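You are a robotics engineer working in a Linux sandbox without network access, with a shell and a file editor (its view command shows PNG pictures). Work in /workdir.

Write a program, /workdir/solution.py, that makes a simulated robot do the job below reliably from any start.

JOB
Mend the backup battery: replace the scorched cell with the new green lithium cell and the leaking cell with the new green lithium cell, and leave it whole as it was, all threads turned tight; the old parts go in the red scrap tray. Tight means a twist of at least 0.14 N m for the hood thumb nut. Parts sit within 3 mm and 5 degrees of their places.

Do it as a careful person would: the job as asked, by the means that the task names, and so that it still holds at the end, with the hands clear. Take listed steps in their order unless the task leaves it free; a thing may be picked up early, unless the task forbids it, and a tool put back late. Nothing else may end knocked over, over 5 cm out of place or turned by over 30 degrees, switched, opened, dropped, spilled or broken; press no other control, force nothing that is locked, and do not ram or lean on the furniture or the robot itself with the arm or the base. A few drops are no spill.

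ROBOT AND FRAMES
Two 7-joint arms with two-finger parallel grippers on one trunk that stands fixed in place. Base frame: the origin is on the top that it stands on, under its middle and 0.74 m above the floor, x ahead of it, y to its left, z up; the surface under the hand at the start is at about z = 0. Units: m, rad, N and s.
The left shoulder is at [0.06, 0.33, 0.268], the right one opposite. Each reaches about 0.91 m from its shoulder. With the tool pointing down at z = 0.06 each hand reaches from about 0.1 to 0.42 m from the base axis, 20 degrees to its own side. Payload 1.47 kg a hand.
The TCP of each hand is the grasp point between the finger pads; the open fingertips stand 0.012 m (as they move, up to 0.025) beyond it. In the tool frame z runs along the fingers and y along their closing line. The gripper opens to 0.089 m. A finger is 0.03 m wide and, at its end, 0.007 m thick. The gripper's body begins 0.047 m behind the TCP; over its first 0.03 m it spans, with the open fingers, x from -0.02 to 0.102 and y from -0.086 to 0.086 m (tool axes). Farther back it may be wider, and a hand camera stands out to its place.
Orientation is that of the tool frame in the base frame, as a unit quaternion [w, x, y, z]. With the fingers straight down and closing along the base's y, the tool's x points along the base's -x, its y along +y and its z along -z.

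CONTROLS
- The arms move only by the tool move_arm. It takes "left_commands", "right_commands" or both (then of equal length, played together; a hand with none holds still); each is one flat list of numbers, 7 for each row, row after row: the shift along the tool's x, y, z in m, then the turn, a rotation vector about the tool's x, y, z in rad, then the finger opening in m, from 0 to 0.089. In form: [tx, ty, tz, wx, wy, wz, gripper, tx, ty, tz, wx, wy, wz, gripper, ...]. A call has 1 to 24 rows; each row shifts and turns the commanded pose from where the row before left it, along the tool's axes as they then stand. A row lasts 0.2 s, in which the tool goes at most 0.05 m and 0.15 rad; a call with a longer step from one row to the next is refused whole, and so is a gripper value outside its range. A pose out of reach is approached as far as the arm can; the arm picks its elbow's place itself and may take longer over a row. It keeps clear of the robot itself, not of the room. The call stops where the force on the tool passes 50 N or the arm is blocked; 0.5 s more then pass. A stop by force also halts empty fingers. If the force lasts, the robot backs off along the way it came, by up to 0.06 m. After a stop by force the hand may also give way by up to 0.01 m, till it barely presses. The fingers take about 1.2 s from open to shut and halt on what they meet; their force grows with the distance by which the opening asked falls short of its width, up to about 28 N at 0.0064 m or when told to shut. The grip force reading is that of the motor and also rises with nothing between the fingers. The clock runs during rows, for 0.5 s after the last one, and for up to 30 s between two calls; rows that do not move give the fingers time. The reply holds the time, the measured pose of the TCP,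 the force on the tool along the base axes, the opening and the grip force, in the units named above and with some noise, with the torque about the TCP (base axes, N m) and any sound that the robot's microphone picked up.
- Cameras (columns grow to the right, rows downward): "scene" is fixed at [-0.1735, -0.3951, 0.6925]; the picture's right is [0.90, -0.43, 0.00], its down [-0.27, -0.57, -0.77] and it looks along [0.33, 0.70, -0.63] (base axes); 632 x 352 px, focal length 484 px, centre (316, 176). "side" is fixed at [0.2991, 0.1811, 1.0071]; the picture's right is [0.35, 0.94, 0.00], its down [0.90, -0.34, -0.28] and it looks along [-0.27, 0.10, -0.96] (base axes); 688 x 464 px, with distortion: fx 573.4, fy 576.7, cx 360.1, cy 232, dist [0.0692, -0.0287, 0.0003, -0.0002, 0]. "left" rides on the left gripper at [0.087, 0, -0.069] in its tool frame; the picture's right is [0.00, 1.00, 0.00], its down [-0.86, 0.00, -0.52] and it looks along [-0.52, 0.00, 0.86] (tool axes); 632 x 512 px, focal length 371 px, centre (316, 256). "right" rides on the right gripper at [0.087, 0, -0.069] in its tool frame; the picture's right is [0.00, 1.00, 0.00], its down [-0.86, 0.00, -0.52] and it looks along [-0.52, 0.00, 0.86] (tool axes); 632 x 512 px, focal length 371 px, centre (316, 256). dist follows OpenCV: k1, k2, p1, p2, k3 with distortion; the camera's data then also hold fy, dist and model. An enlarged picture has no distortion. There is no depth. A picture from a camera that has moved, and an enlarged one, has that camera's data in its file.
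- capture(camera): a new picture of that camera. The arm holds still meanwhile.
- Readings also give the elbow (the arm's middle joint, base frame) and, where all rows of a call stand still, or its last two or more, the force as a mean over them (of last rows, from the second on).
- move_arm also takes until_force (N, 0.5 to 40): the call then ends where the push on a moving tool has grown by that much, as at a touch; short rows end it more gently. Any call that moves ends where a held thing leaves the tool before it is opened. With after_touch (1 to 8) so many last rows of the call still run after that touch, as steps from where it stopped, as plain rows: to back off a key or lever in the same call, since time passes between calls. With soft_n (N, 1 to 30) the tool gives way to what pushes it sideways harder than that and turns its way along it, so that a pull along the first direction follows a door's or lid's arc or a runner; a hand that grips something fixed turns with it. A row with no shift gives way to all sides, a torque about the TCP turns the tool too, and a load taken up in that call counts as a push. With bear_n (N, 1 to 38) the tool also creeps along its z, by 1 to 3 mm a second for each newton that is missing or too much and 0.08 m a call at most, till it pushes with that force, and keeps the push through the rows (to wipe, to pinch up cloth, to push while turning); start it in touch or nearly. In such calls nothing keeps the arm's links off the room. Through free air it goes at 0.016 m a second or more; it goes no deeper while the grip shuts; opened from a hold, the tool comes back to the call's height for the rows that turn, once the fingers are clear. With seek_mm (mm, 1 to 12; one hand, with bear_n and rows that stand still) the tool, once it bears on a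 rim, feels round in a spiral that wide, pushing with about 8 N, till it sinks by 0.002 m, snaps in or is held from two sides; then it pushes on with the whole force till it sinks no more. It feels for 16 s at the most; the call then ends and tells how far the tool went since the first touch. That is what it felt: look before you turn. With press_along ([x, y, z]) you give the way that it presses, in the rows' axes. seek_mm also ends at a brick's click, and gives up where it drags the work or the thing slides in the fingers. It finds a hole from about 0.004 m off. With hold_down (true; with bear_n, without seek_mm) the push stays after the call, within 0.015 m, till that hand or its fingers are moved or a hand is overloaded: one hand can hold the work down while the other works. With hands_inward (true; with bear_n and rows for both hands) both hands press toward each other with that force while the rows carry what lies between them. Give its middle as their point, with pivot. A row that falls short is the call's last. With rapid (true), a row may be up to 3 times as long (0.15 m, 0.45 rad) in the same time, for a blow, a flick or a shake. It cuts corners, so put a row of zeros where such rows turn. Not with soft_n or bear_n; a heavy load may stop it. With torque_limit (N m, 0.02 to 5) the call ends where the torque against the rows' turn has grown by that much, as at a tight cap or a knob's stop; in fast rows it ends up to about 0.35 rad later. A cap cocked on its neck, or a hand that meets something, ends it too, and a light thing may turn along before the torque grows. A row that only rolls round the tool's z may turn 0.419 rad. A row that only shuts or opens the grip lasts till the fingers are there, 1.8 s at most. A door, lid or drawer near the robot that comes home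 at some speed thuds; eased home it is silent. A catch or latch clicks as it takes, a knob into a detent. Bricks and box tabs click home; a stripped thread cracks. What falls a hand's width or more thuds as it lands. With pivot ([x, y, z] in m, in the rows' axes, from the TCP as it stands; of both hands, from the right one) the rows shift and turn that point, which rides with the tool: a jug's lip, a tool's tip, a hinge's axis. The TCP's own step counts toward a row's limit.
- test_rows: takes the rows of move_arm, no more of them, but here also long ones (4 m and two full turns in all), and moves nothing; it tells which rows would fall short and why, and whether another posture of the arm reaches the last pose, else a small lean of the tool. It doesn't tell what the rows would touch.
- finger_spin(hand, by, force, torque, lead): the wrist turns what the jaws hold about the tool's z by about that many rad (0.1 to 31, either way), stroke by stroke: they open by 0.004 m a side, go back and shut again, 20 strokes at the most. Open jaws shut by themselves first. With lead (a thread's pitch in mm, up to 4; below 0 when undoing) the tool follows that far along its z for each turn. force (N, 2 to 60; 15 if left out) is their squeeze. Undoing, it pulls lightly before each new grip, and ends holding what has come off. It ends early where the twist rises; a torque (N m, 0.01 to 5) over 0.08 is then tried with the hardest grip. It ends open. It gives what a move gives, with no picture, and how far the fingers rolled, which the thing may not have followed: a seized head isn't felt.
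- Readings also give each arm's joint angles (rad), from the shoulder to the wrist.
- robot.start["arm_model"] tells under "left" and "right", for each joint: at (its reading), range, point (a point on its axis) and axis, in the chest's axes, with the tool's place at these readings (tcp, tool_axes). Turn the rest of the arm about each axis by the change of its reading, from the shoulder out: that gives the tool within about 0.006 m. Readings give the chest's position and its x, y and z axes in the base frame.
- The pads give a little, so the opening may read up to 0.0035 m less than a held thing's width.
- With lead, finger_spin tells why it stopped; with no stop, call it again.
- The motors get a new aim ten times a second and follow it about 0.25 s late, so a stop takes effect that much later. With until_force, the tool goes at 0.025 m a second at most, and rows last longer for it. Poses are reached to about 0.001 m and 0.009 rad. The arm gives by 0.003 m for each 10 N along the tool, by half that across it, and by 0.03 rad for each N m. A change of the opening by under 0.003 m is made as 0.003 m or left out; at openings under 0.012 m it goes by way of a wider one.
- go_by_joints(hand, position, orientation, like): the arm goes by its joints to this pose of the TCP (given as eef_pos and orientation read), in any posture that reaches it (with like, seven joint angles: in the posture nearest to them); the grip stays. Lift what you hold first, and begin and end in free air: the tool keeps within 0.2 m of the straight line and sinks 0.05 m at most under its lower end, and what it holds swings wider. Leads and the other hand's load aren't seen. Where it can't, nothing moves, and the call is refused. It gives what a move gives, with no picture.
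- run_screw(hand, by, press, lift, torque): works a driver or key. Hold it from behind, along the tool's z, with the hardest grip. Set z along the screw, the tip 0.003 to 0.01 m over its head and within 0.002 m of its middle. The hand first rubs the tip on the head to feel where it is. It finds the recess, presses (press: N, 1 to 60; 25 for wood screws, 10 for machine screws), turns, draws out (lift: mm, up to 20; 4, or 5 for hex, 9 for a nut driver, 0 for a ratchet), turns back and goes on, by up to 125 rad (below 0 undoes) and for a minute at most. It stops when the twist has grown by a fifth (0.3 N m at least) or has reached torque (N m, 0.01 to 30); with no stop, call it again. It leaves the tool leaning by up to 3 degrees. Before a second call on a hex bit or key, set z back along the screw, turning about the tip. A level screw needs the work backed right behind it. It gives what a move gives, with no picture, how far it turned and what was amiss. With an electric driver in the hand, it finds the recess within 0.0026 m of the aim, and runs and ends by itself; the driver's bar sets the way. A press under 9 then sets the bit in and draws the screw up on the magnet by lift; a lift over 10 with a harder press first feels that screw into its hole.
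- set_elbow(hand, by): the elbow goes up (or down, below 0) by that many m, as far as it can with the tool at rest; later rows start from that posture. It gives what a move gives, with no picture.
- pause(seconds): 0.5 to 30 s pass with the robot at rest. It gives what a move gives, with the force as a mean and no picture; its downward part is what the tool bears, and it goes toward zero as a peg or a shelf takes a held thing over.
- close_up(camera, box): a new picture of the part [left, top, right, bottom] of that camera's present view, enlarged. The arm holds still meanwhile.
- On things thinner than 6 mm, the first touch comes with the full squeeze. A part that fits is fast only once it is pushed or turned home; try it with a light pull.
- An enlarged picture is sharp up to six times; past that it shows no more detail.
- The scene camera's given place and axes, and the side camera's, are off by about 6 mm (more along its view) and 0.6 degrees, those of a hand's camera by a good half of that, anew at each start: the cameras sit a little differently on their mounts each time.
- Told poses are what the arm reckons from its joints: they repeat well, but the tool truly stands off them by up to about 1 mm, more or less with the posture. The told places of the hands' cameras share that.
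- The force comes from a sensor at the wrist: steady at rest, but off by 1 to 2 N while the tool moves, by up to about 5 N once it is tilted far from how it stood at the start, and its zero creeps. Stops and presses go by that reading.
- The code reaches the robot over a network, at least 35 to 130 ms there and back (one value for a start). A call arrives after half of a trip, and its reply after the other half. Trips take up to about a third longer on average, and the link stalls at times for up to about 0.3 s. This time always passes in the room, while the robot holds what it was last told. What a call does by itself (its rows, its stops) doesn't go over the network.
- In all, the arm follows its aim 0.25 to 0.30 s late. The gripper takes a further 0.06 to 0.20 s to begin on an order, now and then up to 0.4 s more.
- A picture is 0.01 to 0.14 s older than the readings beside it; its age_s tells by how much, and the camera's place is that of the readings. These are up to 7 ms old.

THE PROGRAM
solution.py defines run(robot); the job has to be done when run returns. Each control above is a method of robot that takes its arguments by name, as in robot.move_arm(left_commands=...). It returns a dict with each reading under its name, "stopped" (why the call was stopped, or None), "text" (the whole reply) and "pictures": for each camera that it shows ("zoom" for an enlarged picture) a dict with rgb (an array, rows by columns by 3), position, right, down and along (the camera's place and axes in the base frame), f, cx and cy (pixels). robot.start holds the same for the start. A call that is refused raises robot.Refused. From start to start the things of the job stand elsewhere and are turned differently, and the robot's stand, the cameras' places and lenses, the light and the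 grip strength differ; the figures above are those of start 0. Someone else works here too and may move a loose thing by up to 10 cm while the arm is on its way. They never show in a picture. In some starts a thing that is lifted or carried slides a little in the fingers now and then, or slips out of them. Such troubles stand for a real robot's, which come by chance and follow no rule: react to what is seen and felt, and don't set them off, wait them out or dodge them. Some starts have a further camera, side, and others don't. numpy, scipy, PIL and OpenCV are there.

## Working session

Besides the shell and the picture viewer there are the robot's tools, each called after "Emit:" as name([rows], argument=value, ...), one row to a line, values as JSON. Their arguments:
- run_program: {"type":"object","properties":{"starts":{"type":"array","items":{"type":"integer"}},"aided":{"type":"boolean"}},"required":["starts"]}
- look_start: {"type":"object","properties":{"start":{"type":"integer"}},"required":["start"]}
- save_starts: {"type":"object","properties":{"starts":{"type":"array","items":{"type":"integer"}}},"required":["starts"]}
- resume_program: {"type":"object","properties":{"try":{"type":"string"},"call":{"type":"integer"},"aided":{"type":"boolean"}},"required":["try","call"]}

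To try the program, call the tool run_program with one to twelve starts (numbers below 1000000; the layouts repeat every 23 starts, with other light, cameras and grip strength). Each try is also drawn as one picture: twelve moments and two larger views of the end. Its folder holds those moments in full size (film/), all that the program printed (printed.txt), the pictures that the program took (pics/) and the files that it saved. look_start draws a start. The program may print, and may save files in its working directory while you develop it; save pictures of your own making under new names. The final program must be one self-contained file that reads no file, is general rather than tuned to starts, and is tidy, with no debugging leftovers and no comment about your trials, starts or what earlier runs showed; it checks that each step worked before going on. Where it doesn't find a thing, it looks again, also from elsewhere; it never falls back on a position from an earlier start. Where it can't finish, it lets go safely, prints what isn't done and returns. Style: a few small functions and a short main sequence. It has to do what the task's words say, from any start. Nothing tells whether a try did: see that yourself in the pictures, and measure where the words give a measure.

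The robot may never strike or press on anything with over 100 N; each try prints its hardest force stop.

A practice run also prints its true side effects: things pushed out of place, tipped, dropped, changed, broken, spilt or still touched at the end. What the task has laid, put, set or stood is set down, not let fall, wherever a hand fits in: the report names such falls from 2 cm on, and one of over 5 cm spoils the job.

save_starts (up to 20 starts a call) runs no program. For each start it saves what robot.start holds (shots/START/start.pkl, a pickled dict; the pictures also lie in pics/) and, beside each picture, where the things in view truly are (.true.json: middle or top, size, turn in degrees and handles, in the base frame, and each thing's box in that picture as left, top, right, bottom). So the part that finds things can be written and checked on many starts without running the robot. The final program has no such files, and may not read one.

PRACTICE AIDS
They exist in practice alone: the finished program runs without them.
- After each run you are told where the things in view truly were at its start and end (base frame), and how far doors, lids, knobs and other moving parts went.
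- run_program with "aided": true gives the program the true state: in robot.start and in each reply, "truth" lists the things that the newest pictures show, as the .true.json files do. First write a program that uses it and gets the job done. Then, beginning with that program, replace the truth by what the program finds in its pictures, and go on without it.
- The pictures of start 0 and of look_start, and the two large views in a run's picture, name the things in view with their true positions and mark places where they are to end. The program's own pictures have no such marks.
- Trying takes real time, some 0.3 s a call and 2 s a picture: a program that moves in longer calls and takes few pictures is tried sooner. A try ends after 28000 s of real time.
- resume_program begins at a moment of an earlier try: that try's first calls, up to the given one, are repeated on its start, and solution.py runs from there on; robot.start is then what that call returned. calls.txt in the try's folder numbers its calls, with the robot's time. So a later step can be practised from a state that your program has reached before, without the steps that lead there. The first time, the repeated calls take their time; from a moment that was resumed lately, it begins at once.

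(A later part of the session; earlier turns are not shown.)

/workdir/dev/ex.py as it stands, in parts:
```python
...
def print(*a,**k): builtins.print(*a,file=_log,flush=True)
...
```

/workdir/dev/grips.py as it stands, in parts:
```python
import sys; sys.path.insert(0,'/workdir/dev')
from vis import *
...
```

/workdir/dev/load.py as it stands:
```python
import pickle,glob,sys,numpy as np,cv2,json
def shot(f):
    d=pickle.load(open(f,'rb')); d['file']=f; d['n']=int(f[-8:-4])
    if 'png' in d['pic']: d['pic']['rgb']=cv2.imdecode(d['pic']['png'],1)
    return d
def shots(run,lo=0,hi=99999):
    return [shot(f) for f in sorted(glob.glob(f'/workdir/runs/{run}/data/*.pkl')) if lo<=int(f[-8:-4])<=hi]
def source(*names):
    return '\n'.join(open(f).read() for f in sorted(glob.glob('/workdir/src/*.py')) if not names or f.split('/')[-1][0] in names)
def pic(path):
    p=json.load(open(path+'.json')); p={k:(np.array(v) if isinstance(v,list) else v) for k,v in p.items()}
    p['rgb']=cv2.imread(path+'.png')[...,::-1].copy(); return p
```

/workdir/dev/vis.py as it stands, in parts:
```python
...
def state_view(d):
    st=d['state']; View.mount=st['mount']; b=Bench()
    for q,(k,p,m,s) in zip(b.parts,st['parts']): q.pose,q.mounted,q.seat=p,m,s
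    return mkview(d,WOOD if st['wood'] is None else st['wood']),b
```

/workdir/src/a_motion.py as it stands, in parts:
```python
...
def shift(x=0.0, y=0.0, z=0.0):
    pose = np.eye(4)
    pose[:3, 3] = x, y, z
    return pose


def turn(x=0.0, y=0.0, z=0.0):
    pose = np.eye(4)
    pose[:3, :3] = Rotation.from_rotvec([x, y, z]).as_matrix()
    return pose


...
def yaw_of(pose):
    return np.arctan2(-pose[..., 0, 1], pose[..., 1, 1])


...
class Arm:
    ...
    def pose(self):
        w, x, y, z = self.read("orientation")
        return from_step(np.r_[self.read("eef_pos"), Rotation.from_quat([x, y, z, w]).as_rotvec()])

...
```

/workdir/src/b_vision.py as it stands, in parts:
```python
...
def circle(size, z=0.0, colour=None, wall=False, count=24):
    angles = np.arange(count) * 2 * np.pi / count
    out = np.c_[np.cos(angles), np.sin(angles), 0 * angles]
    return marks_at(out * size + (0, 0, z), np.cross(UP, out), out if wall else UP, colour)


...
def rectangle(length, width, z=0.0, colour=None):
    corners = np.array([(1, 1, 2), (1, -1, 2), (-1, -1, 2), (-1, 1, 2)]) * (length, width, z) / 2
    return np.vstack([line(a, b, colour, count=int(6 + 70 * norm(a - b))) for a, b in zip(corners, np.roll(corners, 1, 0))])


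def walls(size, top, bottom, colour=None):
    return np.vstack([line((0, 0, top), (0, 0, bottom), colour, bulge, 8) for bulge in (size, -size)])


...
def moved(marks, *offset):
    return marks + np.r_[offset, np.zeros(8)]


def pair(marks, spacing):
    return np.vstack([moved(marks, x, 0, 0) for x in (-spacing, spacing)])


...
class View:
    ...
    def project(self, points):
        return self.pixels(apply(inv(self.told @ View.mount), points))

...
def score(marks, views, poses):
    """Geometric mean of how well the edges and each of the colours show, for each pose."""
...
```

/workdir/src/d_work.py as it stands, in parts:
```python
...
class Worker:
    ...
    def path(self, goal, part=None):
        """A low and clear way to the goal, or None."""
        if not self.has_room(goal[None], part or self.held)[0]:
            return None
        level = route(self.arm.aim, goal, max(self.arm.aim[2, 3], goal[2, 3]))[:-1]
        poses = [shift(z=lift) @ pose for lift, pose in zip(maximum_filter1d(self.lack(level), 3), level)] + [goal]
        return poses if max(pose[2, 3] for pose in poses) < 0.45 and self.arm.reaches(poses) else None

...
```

View /tmp/m.png

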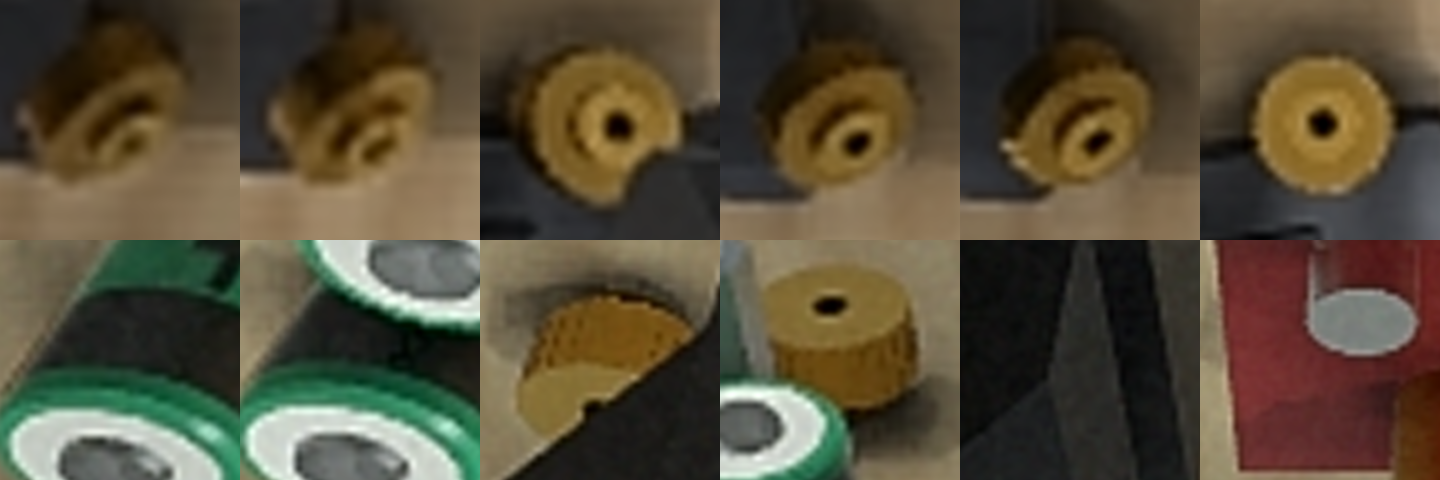

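```bash
cd /workdir/dev; cat > /tmp/g1.py <<'E'
import sys; sys.path.insert(0,'/workdir/dev')
from vis import *
def beneath(m): return m*np.r_[np.ones(8),-1,1,1]
# knurl height from upright close views
vs=[]
for d in shots('030_start7',200,972):
    if 'nut' in d['tag']:
        v,b=state_view(d)
        for i,n in enumerate(b.nuts):
            if b.parts.index(n)!=d['state']['held'] and 0.07<norm(v.told[:3,3]-n.pose[:3,3])<0.19:
                p,q=fit(NUT,[v],n.pose,(0.002,0.002,0.0005,0,0,0))
                if q>0.6: vs.append((v,p))
print(len(vs))
for z in np.arange(0.007,0.0145,0.001): print(round(z,4),np.mean([score(circle(0.0109,-z,wall=True),[v],p[None])[0] for v,p in vs]).round(2),end='; ')
print()
S=shots('030_start5',215,480); V=[state_view(d)[0] for d in S]; c=np.array([0.187,0.004,0.012]); V=[v for v in V if norm(v.told[:3,3]-c)<0.45 and (abs(v.project(c)-(316,256))<(300,240)).all()][:16]; print(len(V))
for k in (0.008,0.009,0.01):
  for r in (0.005,0.0058,0.0065):
    M=np.vstack([beneath(circle(0.0109,-k,count=32)),circle(0.0109,0,wall=True),beneath(circle(r,-0.013,count=16)),beneath(circle(0.0024,-0.013,count=12)),walls(0.0109,0,-k),beneath(circle(0.008,-k,'brass',count=12))])
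    p,q=fit(moved(M,0,0,0.0065),V,shift(*c)@turn(x=np.pi),(0.004,0.004,0.004,1,1,0),3000); print(k,r,round(q,3),np.degrees(np.arccos(p[2,2])).round(),p[:3,3].round(4))
S=shots('030_start17',894,935); V=[state_view(d)[0] for d in S]
for r in (0.003,0.004,0.005):
    M=beneath(np.vstack([rectangle(0.168,0.038,-0.0016),rectangle(0.16,0.032,-0.0016,'red'),*[moved(circle(r,-0.002,count=10),x,0,0) for x in SOCKETS],pair(circle(0.0028,-0.0016,count=10),STUD)]))
    p,q=fit(M,V,shift(0.286,0.55,0.0144)@turn(z=np.radians(122))@turn(x=np.pi),(0.01,0.01,0.004,0,0,1),5000); print(r,q,p[:3,3],np.degrees(yaw_of(p)))
E
python3 /tmp/g1.py
```

```text
24
0.007 0.2; 0.008 0.41; 0.009 0.68; 0.01 0.44; 0.011 0.3; 0.012 0.32; 0.013 0.39; 0.014 0.46; 
9
0.008 0.005 0.718 144.0 [0.1864 0.0038 0.0117]
0.008 0.0058 0.724 144.0 [0.1864 0.0038 0.0117]
0.008 0.0065 0.722 143.0 [0.1865 0.0038 0.0118]
0.009 0.005 0.716 143.0 [0.1861 0.0038 0.0114]
0.009 0.0058 0.72 143.0 [0.1862 0.0039 0.0116]
0.009 0.0065 0.718 142.0 [0.1862 0.004  0.0118]
0.01 0.005 0.708 143.0 [0.1858 0.0038 0.0111]
0.01 0.0058 0.712 142.0 [0.1858 0.0039 0.0113]
0.01 0.0065 0.709 141.0 [0.1859 0.0039 0.0115]
0.003 0.24071800641437785 [0.28519875 0.5496996  0.01139971] -0.7042204869176973
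0.004 0.25083711417155713 [0.28597716 0.54210734 0.01309854] -0.7042204869176973
0.005 0.25442725464761895 [0.28644268 0.54137218 0.01432081] -0.7042204869176973
```

```bash
cd /workdir; wc -l src/*.py; cat src/a_motion.py src/b_vision.py
```

```text
  178 src/a_motion.py
  209 src/b_vision.py
  253 src/c_room.py
  282 src/d_work.py
  284 src/e_job.py
 1206 total
import contextlib
import itertools

import cv2
import numpy as np
from scipy.ndimage import maximum_filter1d
from scipy.optimize import least_squares
from scipy.spatial.transform import Rotation

SHOULDER, MAST = np.array([0.06, 0.33]), np.zeros(2)
ROOMY = 0.20
WIDE, HIGH, MOST_ROLL = 0.089, 0.34, 2.65
DOWN = np.diag([-1.0, 1.0, -1.0, 1.0])
inv, norm = np.linalg.inv, np.linalg.norm


class Trouble(Exception):
    """A step did not work."""


def shift(x=0.0, y=0.0, z=0.0):
    pose = np.eye(4)
    pose[:3, 3] = x, y, z
    return pose


def turn(x=0.0, y=0.0, z=0.0):
    pose = np.eye(4)
    pose[:3, :3] = Rotation.from_rotvec([x, y, z]).as_matrix()
    return pose


def from_step(step):
    return shift(*step[:3]) @ turn(*step[3:6])


def to_step(pose):
    return np.r_[pose[:3, 3], Rotation.from_matrix(pose[:3, :3]).as_rotvec()]


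def apply(pose, points):
    return points @ pose[:3, :3].T + pose[:3, 3]


def yaw_of(pose):
    return np.arctan2(-pose[..., 0, 1], pose[..., 1, 1])


def tool_pose(position, yaw, tilt=0.0):
    """Fingers down, camera looking along yaw; a positive tilt lowers the camera's side."""
    return shift(*position) @ turn(z=yaw) @ turn(y=-tilt) @ DOWN


def bearing(point):
    return np.arctan2(point[..., 1] - SHOULDER[1], point[..., 0] - SHOULDER[0])


def radius(point, centre=SHOULDER):
    return norm(point[..., :2] - centre, axis=-1)


def wrist(pose):
    return pose[..., :3, 3] - 0.3 * pose[..., :3, 2]


def wrist_roll(pose):
    """The hand's yaw against the arm's bearing; the wrist cannot pass through zero."""
    return (bearing(wrist(pose)) - yaw_of(pose)) % (2 * np.pi)


def awkwardness(pose):
    """How far the wrist is rolled from its middle; far more where it comes too near the arm's column."""
    too_near = radius(wrist(pose)) < 0.12 + 0.18 * norm(pose[..., :2, 2], axis=-1)
    return abs(wrist_roll(pose) - np.pi) + 10 * too_near


def spins(pose, count):
    return [pose @ turn(z=2 * np.pi * k / count) for k in range(count)]


def route(start, goal, height):
    """Poses up to that height, round the mast and the arm's column, and down to the goal."""
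    ends = [wrist(start), wrist(goal)]
    leans = [turn(z=-yaw_of(pose)) @ shift(*-pose[:3, 3]) @ pose for pose in (start, goal)]
    lean = to_step(inv(leans[0]) @ leans[1])
    length = norm(ends[1][:2] - ends[0][:2])
    count = int(max(length / 0.05, abs(wrist_roll(goal) - wrist_roll(start)) / 0.5, norm(lean) / 0.3)) + 1
    poses = []
    for t in np.linspace(0, 1, count + 1):
        point = (1 - t) * ends[0][:2] + t * ends[1][:2]
        for centre in (MAST, SHOULDER):
            least = min(ROOMY, radius(ends[0], centre) + 3 * t * length, radius(ends[1], centre) + 3 * (1 - t) * length)
            point = centre + (point - centre) * max(1, least / radius(point, centre))
        yaw = bearing(point) - (1 - t) * wrist_roll(start) - t * wrist_roll(goal)
        attitude = turn(z=yaw) @ leans[0] @ from_step(t * lean)
        poses.append(shift(*point - wrist(attitude)[:2], height) @ attitude)
    return poses + [goal]


class Arm:
    """Moves one arm to absolute poses and keeps track of its commanded pose."""

    def __init__(self, robot, side):
        self.robot, self.side, self.reply = robot, side, robot.start
        self.aim, self.opening = self.pose(), WIDE

    def read(self, name):
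        return np.array(self.reply[f"{self.side}_{name}"])

    def pose(self):
        w, x, y, z = self.read("orientation")
        return from_step(np.r_[self.read("eef_pos"), Rotation.from_quat([x, y, z, w]).as_rotvec()])

    def commands(self, steps):
        return {f"{self.side}_commands": [float(v) for step in steps for v in (*step, self.opening)]}

    def send(self, steps, trust=0.0, **limits):
        """Plays rows; returns why they stopped, or None."""
        for first in range(0, len(steps), 24):
            self.reply = self.robot.move_arm(**self.commands(steps[first:first + 24]), **limits)
            for step in steps[first:first + 24]:
                self.aim = self.aim @ from_step(step)
            miss = to_step(inv(self.aim) @ self.pose())
            if self.reply["stopped"] or norm(miss[:3]) > 0.006:
                self.aim = self.pose()
                return self.reply["stopped"] or "out of reach"
            self.aim = self.aim @ from_step(trust * miss)
        return None

    def move(self, poses, pace=0.045, trust=0.4, **limits):
        steps, here = [], self.aim
        for pose in poses:
            whole = to_step(inv(here) @ pose)
            count = int(max(norm(whole[:3]) / pace, norm(whole[3:]) / 0.14)) + 1
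            back = turn(*-whole[3:] / count)[:3, :3]
            steps += [np.r_[np.linalg.matrix_power(back, k) @ whole[:3], whole[3:]] / count for k in range(count)]
            here = pose
        return self.send(steps, trust, **limits)

    def reaches(self, poses):
        steps = [to_step(inv(a) @ b) for a, b in zip([self.aim] + poses, poses)]
        return "every row is in reach" in self.robot.test_rows(**self.commands(steps))["text"]

    def fingers(self, opening):
        self.opening = opening
        self.send([np.zeros(6)])
        return float(self.read("gripper_width"))

    def straighten(self):
        """Brings the elbow back up over the line from the shoulder to the hand."""
        if abs(np.sin(self.read("joint angles")[2])) > 0.5:
            self.reply = self.robot.set_elbow(hand=self.side, by=0.3)

    def take_posture(self, pose, joints):
        """Goes to the pose in the posture nearest to these angles; needs free air round the hand."""
        x, y, z, w = Rotation.from_matrix(pose[:3, :3]).as_quat().tolist()
        self.reply = self.robot.go_by_joints(hand=self.side, position=pose[:3, 3].tolist(), orientation=[w, x, y, z],
                                             like=list(map(float, joints)))
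        self.aim = self.pose()

    def unfold(self):
        """Goes up, and turns a twisted shoulder or a flipped wrist back."""
        self.move([shift(z=max(0, HIGH - self.aim[2, 3])) @ self.aim])
        joints, rest = self.read("joint angles"), tool_pose((0.25, 0.45, 0.38), np.pi)
        if abs(joints[2]) > 1.2 or abs(joints[4]) > 2 or joints[5] < 0:
            self.move(route(self.aim, rest, 0.38))
            self.take_posture(rest, [-0.56, -0.8, 0, 2.3, 0, 1.6, -0.56])

    def swing_aside(self):
        """Leans the elbow to the side on which the folded arm can pass its own column."""
        joints = self.read("joint angles")
        if joints[2] > -0.1:
            self.take_posture(self.aim, joints + (joints[2] + 0.3) * np.array([0.7, 0, -1, 0, -1, 0, 0.7]))

    def felt(self):
        """Mean force and torque at rest."""
        self.send([np.zeros(6)] * 2)
        return np.r_[self.read("contact_force"), self.read("ft_torque")]


# Colour classes: least and greatest log(red/green), log(green/blue) and log brightness.
COLOURS = {
    "wood": ((0.11, 0.245, -2.0), (0.23, 0.415, 2.0)),
    "grey": ((-0.08, -0.04, -0.45), (0.10, 0.20, 2.0)),
    "dark": ((-0.20, -0.15, -5.0), (0.20, 0.22, -0.4)),
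    "black": ((-0.3, -0.3, -5.0), (0.5, 0.7, -0.35)),
    "green": ((-2.0, 0.18, -3.0), (-0.12, 1.0, 2.0)),
    "red": ((0.45, -0.25, -3.0), (2.5, 0.35, 2.0)),
    "brass": ((0.05, 0.55, -3.0), (0.75, 2.0, 2.0)),
    "not wood": ((0.07, 0.19, -5.0), (0.28, 0.48, 2.0)),
}
WOOD = np.array([0.17, 0.33, 0.0], np.float32)
BINS, UP = 8, (0, 0, 1)
rng = np.random.default_rng(0)


def marks_at(points, tangents, normals, colour=None, bulge=0.0):
    """Rows of place, direction, facing, outline offset and picture layer (-1 for an edge)."""
    layer = BINS + list(COLOURS).index(colour) if colour else -1
    return np.hstack([*np.broadcast_arrays(points, tangents, normals), np.full((len(points), 2), (bulge, layer))])


def circle(size, z=0.0, colour=None, wall=False, count=24):
    angles = np.arange(count) * 2 * np.pi / count
    out = np.c_[np.cos(angles), np.sin(angles), 0 * angles]
    return marks_at(out * size + (0, 0, z), np.cross(UP, out), out if wall else UP, colour)


def line(a, b, colour=None, bulge=0.0, count=12):
    return marks_at(np.linspace(a, b, count + 2)[1:-1], np.subtract(b, a), UP, colour, bulge)


def rectangle(length, width, z=0.0, colour=None):
    corners = np.array([(1, 1, 2), (1, -1, 2), (-1, -1, 2), (-1, 1, 2)]) * (length, width, z) / 2
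    return np.vstack([line(a, b, colour, count=int(6 + 70 * norm(a - b))) for a, b in zip(corners, np.roll(corners, 1, 0))])


def walls(size, top, bottom, colour=None):
    return np.vstack([line((0, 0, top), (0, 0, bottom), colour, bulge, 8) for bulge in (size, -size)])


def bands(size, heights, colour=None):
    return np.vstack([circle(size, z, colour, True, 12) for z in heights])


def moved(marks, *offset):
    return marks + np.r_[offset, np.zeros(8)]


def pair(marks, spacing):
    return np.vstack([moved(marks, x, 0, 0) for x in (-spacing, spacing)])


def box(low, high, step=0.006):
    """Points on the faces of a box."""
    axes = [np.linspace(a, b, int(abs(b - a) / step) + 2) for a, b in zip(low, high)]
    points = np.stack(np.meshgrid(*axes), -1).reshape(-1, 3)
    return points[(np.isclose(points, low) | np.isclose(points, high)).any(1)]


def finger_reach(opening):
    return np.interp(opening, [0.02, 0.04, 0.055, 0.07, WIDE], [0.0253, 0.0243, 0.0221, 0.0189, 0.0125])


def finger_boxes(opening):
    tip = finger_reach(opening)
    return [box((-0.015, side * (opening / 2 + inner), tip - back), (0.015, side * (opening / 2 + outer), tip - front))
            for side in (-1, 1)
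            for inner, outer, front, back in ((0, 0.007, 0, 0.022), (0, 0.013, 0.022, 0.06), (0.005, 0.042, 0.045, 0.075))]


def hand_points(opening):
    """Points on the fingers, their knuckles, the gripper's body, the camera and the wrist."""
    knuckles = 0.052 + 0.38 * opening
    return np.vstack([*finger_boxes(opening), box((-0.02, -knuckles, -0.077), (0.02, knuckles, -0.04)),
                      box((-0.02, -0.055, -0.077), (0.04, 0.055, -0.047)), box((0.04, -0.023, -0.105), (0.118, 0.023, -0.052)),
                      box((-0.06, -0.048, -0.33), (0.048, 0.048, -0.077), 0.015)])


def chroma(rgb):
    light = np.log(cv2.GaussianBlur(rgb.astype(np.float32), (0, 0), 1.0) + 6)
    return cv2.transform(light, np.array([(1, -1, 0), (0, 1, -1), (0, 1, 0)], np.float32))


def wood_colour(pictures):
    pixels = np.vstack([chroma(picture["rgb"])[::4, ::4].reshape(-1, 3) for picture in pictures])
    return np.median(pixels[(abs(pixels[:, :2] - (0.17, 0.4)) < (0.22, 0.2)).all(1)], 0)


def edge_layers(rgb):
    """How clearly an edge of each direction runs through each pixel, from 0 to 1."""
    smooth = cv2.GaussianBlur(rgb.astype(np.float32), (0, 0), 0.9)
    gx, gy = (cv2.Sobel(smooth, -1, *order) / 8 for order in ((1, 0), (0, 1)))
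    xx, xy, yy = (cv2.transform(a * b, np.ones((1, 3))) for a, b in ((gx, gx), (gx, gy), (gy, gy)))
    nearby = cv2.blur(cv2.dilate(xx + yy, np.ones((5, 5))), (5, 5)) + (1.5 + 0.025 * smooth[..., 1]) ** 2
    angles = np.arange(BINS, dtype=np.float32) * np.float32(2 * np.pi / BINS)
    layers = [np.maximum((xx - yy) * np.cos(a) + 2 * xy * np.sin(a), 0) / nearby for a in angles]
    return [0.8 * layer + 0.6 * cv2.GaussianBlur(layer, (0, 0), 3) for layer in layers]


class View:
    """A picture of the hand's camera, as layers of edges and colours."""
    mount, calibrated = np.eye(4), False

    def __init__(self, picture, wood, hidden=()):
        self.told = shift(*picture["position"])
        self.told[:3, :3] = np.c_[picture["right"], picture["down"], picture["along"]]
        self.focal, self.centre = picture["f"], np.array([picture["cx"], picture["cy"]]) - 0.5
        self.colour = colour = chroma(picture["rgb"]) - wood + WOOD
        masks = {name: cv2.inRange(colour, *limits) / np.float32(255) for name, limits in COLOURS.items()}
        masks["brass"][picture["rgb"][..., 0] > 250] = 1
        masks = [cv2.blur(1 - mask if name.startswith("not") else mask, (3, 3)) for name, mask in masks.items()]
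        self.layers = np.array(edge_layers(picture["rgb"]) + masks)
        blind = np.pad(np.zeros(np.subtract(colour.shape[:2], 4), np.uint8), 2, constant_values=1)
        for points in hidden:
            cv2.fillConvexPoly(blind, cv2.convexHull(self.project(points).astype(np.int32)), 1)
        self.layers[:, cv2.dilate(blind, np.ones((5, 5))) > 0] = np.nan

    def layer(self, colour):
        return self.layers[BINS + list(COLOURS).index(colour)]

    def pixels(self, seen):
        return seen[..., :2] / np.maximum(seen[..., 2:], 0.005) * self.focal + self.centre

    def project(self, points):
        return self.pixels(apply(inv(self.told @ View.mount), points))

    def sample(self, points):
        """The colours at these points; NaN where the view is blocked."""
        pixels = self.project(points)[None].astype(np.float32)
        return cv2.remap(self.colour + 0 * self.layers[0, ..., None], pixels, None, cv2.INTER_LINEAR, borderMode=cv2.BORDER_REPLICATE)[0]

    def match(self, marks, poses):
        """How well each mark shows at each pose, and how much it counts there."""
        seen = (inv(self.told @ View.mount) @ poses).astype(np.float32)
        marks = marks.astype(np.float32)
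        point, tangent, normal = (marks[:, i:i + 3] @ seen[:, :3, :3].swapaxes(1, 2) for i in (0, 3, 6))
        point += seen[:, None, :3, 3]
        across = np.cross(point, tangent)
        pixel = self.pixels(point + marks[:, 9:10] * across / norm(across, axis=2, keepdims=True)).astype(np.float32)
        direction = np.round(np.arctan2(across[..., 1], across[..., 0]) * (BINS / np.pi)) % BINS
        height, width = self.layers.shape[1:]
        rows = pixel[..., 1].clip(0, height - 1) + height * np.where(marks[:, 10] < 0, direction, marks[:, 10])
        value = cv2.remap(self.layers.reshape(-1, width), pixel[..., 0].clip(0, width - 1), rows, cv2.INTER_LINEAR)
        facing = (-3 * (normal * point).sum(2) / norm(point, axis=2)).clip(0, 1)
        return np.nan_to_num(value), np.where(marks[:, 9] != 0, 1, facing) * np.isfinite(value)


def score(marks, views, poses):
    """Geometric mean of how well the edges and each of the colours show, for each pose."""
    layers = np.unique(marks[:, 10])
    groups = np.float32(marks[:, 10:] == layers)
    shown, counted = 0, 0.04 * len(views) * groups.sum(0)
    for view in views:
        value, weight = view.match(marks, poses)
        shown, counted = shown + (value * weight) @ groups, counted + weight @ groups
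    shares = np.where(layers < 0, 1, groups.sum(0) / max(1, (marks[:, 10] >= 0).sum()))
    return np.exp(np.log(0.03 + shown / counted) @ shares / shares.sum())


def best_of(marks, views, poses, count):
    scores = np.concatenate([score(marks, views, poses[i:i + 2000]) for i in range(0, len(poses), 2000)])
    return np.argsort(-scores)[:count]


def fit(marks, views, guess, spread, tries=600):
    """The best pose within the spread (shifts and turns in the guess's axes) and its score."""
    def poses(steps):
        result = np.tile(np.eye(4), (len(steps), 1, 1))
        result[:, :3, 3], result[:, :3, :3] = steps[:, :3], Rotation.from_rotvec(steps[:, 3:]).as_matrix()
        return guess @ result

    spread = np.array(spread)
    steps = rng.uniform(-1, 1, (tries, 6)) * rng.uniform(0, 1, (tries, 1)) ** 0.5 * spread
    steps[0] = 0
    steps = steps[best_of(marks, views, poses(steps), 40)]
    scores = score(marks, views, poses(steps))
    for _ in range(150):
        a, b, leader = steps[rng.permutation(40)], steps[rng.permutation(40)], np.argsort(-scores)[rng.integers(8, size=40)]
        trial = (steps + rng.uniform(0.3, 1, (40, 1)) * (steps[leader] - steps) + 0.6 * (a - b)).clip(-spread, spread)
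        fresh = score(marks, views, poses(trial))
        steps[fresh > scores], scores = trial[fresh > scores], np.maximum(fresh, scores)
        if np.ptp(scores) < 0.001:
            break
    return poses(steps)[scores.argmax()], scores.max()


def calibrate(views, nuts):
    """Finds how the camera sits on its mount, from two nuts seen in many views."""
    values = np.r_[np.zeros(6), np.ravel(nuts)]
    for reach in (0.014, 0.004):
        View.mount, sights = from_step(values), []
        for view, i in itertools.product(views, (6, 9)):
            pose, quality = fit(NUT, [view], shift(*values[i:i + 3]), [reach] * 3 + [0] * 3, 2500)
            if quality > 0.6:
                sights.append((view, i, view.project(pose[:3, 3])))

        def misses(trial):
            View.mount = from_step(trial)
            pixels = [view.project(trial[i:i + 3]) - pixel for view, i, pixel in sights]
            return np.r_[np.ravel(pixels) / 0.4, trial[:6] / 0.006, (trial[8::3] - NUT_TOP) / 0.0006]

        values = least_squares(misses, values, x_scale=0.001, loss="soft_l1").x
    if len(sights) < 8 or np.percentile(abs(misses(values)), 80) > 2.5:
        raise Trouble("the views of the battery do not agree")
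    View.calibrated = True
    note("calibrated", len(sights), values[:6] * 1000, np.percentile(abs(misses(values)), [50, 80, 100]), norm(values[6:8] - values[9:11]))
```

```bash
cd /workdir; cat src/c_room.py
```

```text
# The parts, each in its own frame: origin in the middle of its top, x along its length.
STUD, NUT_TOP, SOCKETS, PITCH, THREAD = 0.074, 0.107, (-0.045, -0.015, 0.015, 0.045), 0.0008, 0.005
NUT = np.vstack([circle(0.0109, count=32), circle(0.0109, -0.013, wall=True), circle(0.0024, count=12),
                 circle(0.007, colour="brass", count=12), bands(0.0105, [-0.0065], "brass")])
HOOD = np.vstack([rectangle(0.176, 0.052), pair(circle(0.003, count=10), STUD), rectangle(0.168, 0.044, colour="grey")])
BOARD = np.vstack([rectangle(0.168, 0.038), pair(circle(0.005, 0.0144, count=16), STUD),
                   rectangle(0.16, 0.032, colour="red"), circle(0.006, 0.012, "dark", count=8)])
CELL_TOP = np.vstack([circle(0.0072, -0.0006), circle(0.0036, count=12)])
CELL = np.vstack([CELL_TOP, walls(0.0092, -0.001, -0.065), bands(0.0092, [-0.0008, -0.065])])
PLUS_END = np.vstack([bands(0.0092, [-0.003, -0.0085]), bands(0.0092, [-0.0018], "green"), bands(0.0092, [-0.0058], "black")])
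NEW_CELL = np.vstack([CELL, PLUS_END, bands(0.0092, [-0.012, -0.028, -0.044, -0.061], "green")])
OLD_CELL = np.vstack([CELL, circle(0.0082, -0.0008, "green", count=12),
                      bands(0.0092, [-0.005, -0.02, -0.04, -0.06], "not wood")])
BASE = np.vstack([rectangle(0.176, 0.064, 0.008), rectangle(0.168, 0.058, 0.008, "dark")])
STUDS = pair(np.vstack([walls(0.0025, NUT_TOP, 0.095), circle(0.0023, NUT_TOP, count=10)]), STUD)
TRAY = np.vstack([rectangle(0.11, 0.13), rectangle(0.09, 0.11, -0.01, "red")])
HOLDER = np.vstack([rectangle(0.1, 0.06, -0.014), pair(circle(0.0125, count=16), 0.024), rectangle(0.09, 0.03, -0.014, "dark")])
LYING = shift(0.0325, 0, 0.0092) @ turn(y=np.pi / 2)


def block(length, width, bottom, top=0.0):
    return box((-length / 2, -width / 2, bottom), (length / 2, width / 2, top), 0.004)


# kind: marks, body, height of the grip, width between the fingers, depth to which it is threaded on or in
KINDS = {
    "nut": (NUT, [block(0.02, 0.02, -0.013)], 0.0005, 0.022, 0.008),
    "hood": (HOOD, [block(0.176, 0.052, -0.023)], -0.009, 0.052, 0.016),
    "board": (BOARD, [block(0.168, 0.038, -0.003), block(0.16, 0.02, 0, 0.015)], 0.0135, 0.022, 0.031),
    "new cell": (NEW_CELL, [block(0.016, 0.016, -0.065)], -0.011, 0.0184, 0.017),
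    "old cell": (OLD_CELL, [block(0.016, 0.016, -0.065)], -0.011, 0.0184, 0.017),
    "battery": (BASE, [block(0.176, 0.064, 0, 0.008), block(0.12, 0.028, 0, 0.027), STUDS[:, :3]], 0.085, 0.052, 0),
    "tray": (TRAY, [block(0.11, 0.13, -0.026, -0.022), TRAY[TRAY[:, 10] < 0, :3]], 0, 0, 0),
    "holder": (HOLDER, [block(0.1, 0.06, -0.02, -0.014), block(0.072, 0.024, -0.02)], 0, 0, 0),
}


class Part:
    """A thing of the job. Its seat is its pose in the battery, if it has one."""

    def __init__(self, kind, seat=None):
        self.kind, self.seat, self.mounted = kind, seat, seat is not None
        self.pose = self.last = None
        self.marks, body, self.hold, self.width, self.entry = KINDS[kind]
        self.body = np.vstack(body)
        self.low, self.high = self.body.min(0), self.body.max(0)
        self.round, self.cell = self.high[0] < 0.02, kind.endswith("cell")
        self.upright = shift(z=-self.low[2])
        self.rests = [self.upright, shift(z=0.071), LYING, LYING] if self.cell else [self.upright]

    def lose(self):
        self.pose, self.last = None, self.pose

    def middle(self, pose):
        return apply(pose, (self.low + self.high) / 2)

    def span(self, grip):
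        """The width between the fingers in this grip; a lying cell may be held by its ends."""
        return self.high[2] - self.low[2] if abs(grip[1, 2]) > 0.7 else self.width

    def covers(self, point, margin=0.0):
        inside = apply(inv(self.pose), point)
        return (inside > self.low - margin).all() and (inside < self.high + margin).all()

    def spread(self, pose, sideways, upward, turning):
        """The search range in the part's own axes, for a part that rests on something level."""
        level = abs(pose[2, :3])
        return np.r_[sideways + level * (upward - sideways), level * turning * (not self.round or level[2] < 0.5)]


def grow(image, size):
    return cv2.dilate(image, cv2.getStructuringElement(cv2.MORPH_ELLIPSE, (2 * round(size) + 1,) * 2))


class Room:
    """Heights over the bench: space is free wherever a camera has seen bare wood through it."""
    CORNER, STEP, SHAPE, TALL = np.array([-0.1, -0.5]), 0.004, (190, 310), 0.3
    GRID = np.stack(np.indices(SHAPE), -1) * STEP + CORNER

    def __init__(self, views):
        self.heights = np.full(self.SHAPE, self.TALL, np.float32)
        for view in views:
            wood = cv2.morphologyEx(np.uint8(view.layer("wood") > 0.5), cv2.MORPH_OPEN, np.ones((5, 5)))
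            for z in np.arange(0, min(self.TALL, view.told[2, 3] - 0.05), 0.008):
                pixels = view.project(np.dstack([self.GRID, np.full(self.SHAPE, z)])).astype(np.float32)
                self.heights[(cv2.remap(wood, pixels, None, cv2.INTER_NEAREST) > 0) & (self.heights > z)] = z
        self.heights = cv2.morphologyEx(self.heights, cv2.MORPH_CLOSE, np.ones((3, 3)))
        column = radius(self.GRID) < 0.085
        self.heights[column] = np.minimum(self.heights[column], 0.012)
        self.heights[-4:] = self.heights[radius(self.GRID, MAST) < 0.03] = 1.0

    def cells(self, points):
        index = np.round((points[..., :2] - self.CORNER) / self.STEP).astype(int).clip(0, np.subtract(self.SHAPE, 1))
        return index[..., 0], index[..., 1]

    def stamp(self, points, heights):
        np.maximum.at(heights, self.cells(points), points[:, 2])
        return heights

    def footprint(self, points, margin):
        return grow(self.stamp(points + (0, 0, 1), 0 * self.heights), margin / self.STEP) > 0

    def agreement(self, points, known):
        """Near 1 where these points fill a bump of the map that has bare wood or known parts round it."""
        around = self.footprint(points, 0.012) & ~self.footprint(points, 0.004)
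        bare = (self.heights == 0) | self.footprint(known, 0.008)
        return (grow(self.heights, 2)[self.cells(points)] > 0).mean() * (0.1 + 0.9 * bare[around].mean())

    def search(self, marks, views, rests, allowed):
        """Likely poses of a part that rests anywhere on the bench, best first and well apart."""
        places = self.GRID[(self.heights > 0) & (self.heights < 0.2)]
        poses = np.tile(np.eye(4), (50000, 1, 1))
        poses[:, :3, :3] = Rotation.from_rotvec(np.outer(rng.uniform(0, 2 * np.pi, len(poses)), UP)).as_matrix()
        poses[:, :2, 3] = rng.choice(places, len(poses)) + rng.uniform(-0.002, 0.002, (len(poses), 2))
        poses = poses @ rng.choice(rests, len(poses))
        colours = marks[marks[:, 10] >= 0]
        poses = poses[best_of(colours[::len(colours) // 16], views, poses, 3000)]
        seeds = []
        for pose in poses[best_of(marks, views, poses, 600)]:
            if len(seeds) < 6 and allowed(pose) and all(norm(pose[:3, 3] - seed[:3, 3]) > 0.015 for seed in seeds):
                seeds.append(pose)
        return seeds


class Bench:
    """What is known of the things on the bench."""

    def __init__(self):
        self.battery, self.tray, self.holder = Part("battery"), Part("tray"), Part("holder")
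        self.nuts = [Part("nut", shift(x, 0, NUT_TOP)) for x in (-STUD, STUD)]
        self.hood, self.board = Part("hood", shift(z=0.094)), Part("board", shift(z=0.0766))
        self.cells = [Part("old cell", shift(x, 0, 0.075)) for x in SOCKETS]
        self.spares = [Part("new cell"), Part("new cell")]
        self.parts = [self.battery, self.tray, self.holder, self.hood, self.board, *self.nuts, *self.spares, *self.cells]
        self.room = self.home = None

    def others(self, part):
        """The parts of known place, without this one and what is mounted on it."""
        return [other for other in self.parts
                if other.pose is not None and other is not part and not (other.mounted and part is self.battery)]

    def bodies(self, without):
        return np.vstack([np.zeros((1, 3)), *(apply(part.pose, part.body) for part in self.others(without))])

    def heights(self, without, margin=0.0):
        return grow(self.room.stamp(self.bodies(without), self.room.heights.copy()), margin / Room.STEP)

    def marks(self, part):
        if part is not self.battery:
            return part.marks
        nuts = [nut for nut in self.nuts if nut.mounted]
        covers = [cover for cover in (self.hood, self.board) if cover.mounted][:1]
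        cells = [cell for cell in self.cells + self.spares if cell.mounted and not covers]
        return np.vstack([BASE, *[STUDS] * (2 - len(nuts)), *(moved(top.marks, *top.seat[:3, 3]) for top in nuts + covers),
                          *(moved(CELL_TOP, *cell.seat[:3, 3]) for cell in cells)])

    def update(self, part, pose):
        part.pose = pose
        for other in self.parts:
            if other.mounted and part is self.battery:
                other.pose = pose @ other.seat

    def overlap(self, points, poses, margin, without):
        """How far the points would have to rise to be clear, at each of these poses."""
        heights = self.heights(without, margin)
        return np.array([(heights[self.room.cells(there)] - there[:, 2]).max() for there in (apply(pose, points) for pose in poses)])

    def free_poses(self, part, rest, grip):
        """Poses of a held part on the bare bench, the near, roomy and handy ones first."""
        if not -0.35 > (rest @ inv(grip))[2, 2] or abs((rest @ inv(grip))[2, 1]) > 0.1:
            return []
        bare = self.heights(part) == 0
        for lying in (other for other in self.others(part) if other.pose[2, 2] < 0.7):
            bare &= ~self.room.footprint(apply(lying.pose, lying.body), 0.03)
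        clear = cv2.distanceTransform(np.uint8(bare), cv2.DIST_L2, 3) * Room.STEP
        spots = Room.GRID[::3, ::3][(clear[::3, ::3] > 0.03) & (abs(radius(Room.GRID[::3, ::3]) - 0.33) < 0.13)]
        poses = np.array([shift(*spot) @ frame @ rest for frame in spins(turn(z=yaw_of(part.pose)), 16) for spot in spots])
        outline = box(part.low, part.high, 0.02) @ poses[:, :3, :3].swapaxes(1, 2) + poses[:, None, :3, 3]
        room = clear[self.room.cells(outline)].min(1)
        roll = awkwardness(poses @ inv(grip))
        cost = (norm(poses[:, :2, 3] - part.pose[:2, 3], axis=1) - 5 * np.minimum(room, 0.04) + 0.03 * roll
                + 2 * np.maximum(abs(radius(poses[:, :3, 3]) - 0.31) - 0.07, 0))
        return [poses[i] for i in np.argsort(cost) if room[i] > 0.012 and roll[i] < MOST_ROLL]

    def confirm(self, part, views, least, reach=0.008):
        """Refines a part's pose; tells whether it is still about where it was."""
        pose, quality = fit(self.marks(part), views, part.pose, part.spread(part.pose, reach, 0.002 if len(views) > 1 else 0.0005, 12 * reach))
        if part.kind == "new cell" and pose[2, 2] < 0.5 and len(views) > 1:
            other = pose @ shift(z=-0.0325) @ turn(x=np.pi) @ shift(z=0.0325)
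            other = fit(part.marks, views, other, part.spread(other, 0.012, 0.002, 0.1))[0]
            here, there = score(PLUS_END, views, np.array([pose, other]))
            note("polarity", here, there)
            pose = other if there > max(here, 0.3) else pose
        note("confirm", part.kind, quality, (pose - part.pose)[:3, 3] * 1000, pose[:3, 3], np.degrees(yaw_of(pose)))
        if quality > least:
            self.update(part, pose)
        return quality > least

    def find(self, part, views):
        """Searches the whole bench for a part."""
        def allowed(pose):
            return not any(other.covers(part.middle(pose), 0.003) for other in self.others(part)
                           if other not in (self.tray, self.holder))

        marks, reach = self.marks(part), 0.01 if part.round else 0.016
        fits = [fit(marks, views, seed, part.spread(seed, reach, 0.003, 0.3), 300)
                for seed in self.room.search(marks, views, part.rests, allowed)]
        fits = [(pose, quality * self.room.agreement(apply(pose, part.body), self.bodies(part)) * allowed(pose))
                for pose, quality in fits]
        pose, quality = max(fits, key=lambda found: found[1], default=(None, 0))
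        note("find", part.kind, quality, *["(%.0f %.0f %.0f up%.1f: %.2f)" % (*p[:3, 3] * 1000, p[2, 2], q) for p, q in fits])
        if quality > 0.28:
            reverse = part.last is not None and pose[:3, 0] @ part.last[:3, 0] < 0
            self.update(part, pose @ turn(z=np.pi * reverse))
            self.confirm(part, views, 0.28)

    def check(self, part, views):
        """Refines the pose of a part from close views; it has to be where it is expected."""
        if not views or (part.mounted and not self.confirm(self.battery, views, 0.25)):
            raise Trouble("the battery is not where it was")
        if not self.confirm(part, views, 0.25 if part is self.battery else 0.33):
            part.mounted = False
            raise Trouble(f"the {part.kind} is not where it should be")

    def seated(self, part):
        return part.mounted and norm((part.pose - self.battery.pose @ part.seat)[:3, 3]) < 0.003

    def check_seat(self, part, views):
        """Looks whether a part that seems loose sits on the battery after all."""
        seat = self.battery.pose @ part.seat
        pose, quality = fit(part.marks, views, seat, part.spread(seat, 0.006, 0.006, 0.05))
        note("in seat?", part.kind, quality, (pose - seat)[:3, 3] * 1000)
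        if quality > 0.4:
            part.pose, part.mounted = pose, True

    def take_stock(self, views, parts):
        """Maps the bench anew and finds those of the parts that are loose."""
        self.room = Room(views)
        for part in parts:
            if part.seat is not None and not part.mounted and self.battery.pose is not None:
                self.check_seat(part, views)
        loose = [part for part in parts if not part.mounted]
        for part in loose:
            if part.pose is not None and not self.confirm(part, views, 0.33):
                part.lose()
        for part in loose:
            if part.pose is None:
                self.find(part, views)
            if self.battery.pose is None:
                raise Trouble("the battery is not to be seen")
        self.room.heights[self.room.footprint(self.bodies(None), 0.012)] = 0
```

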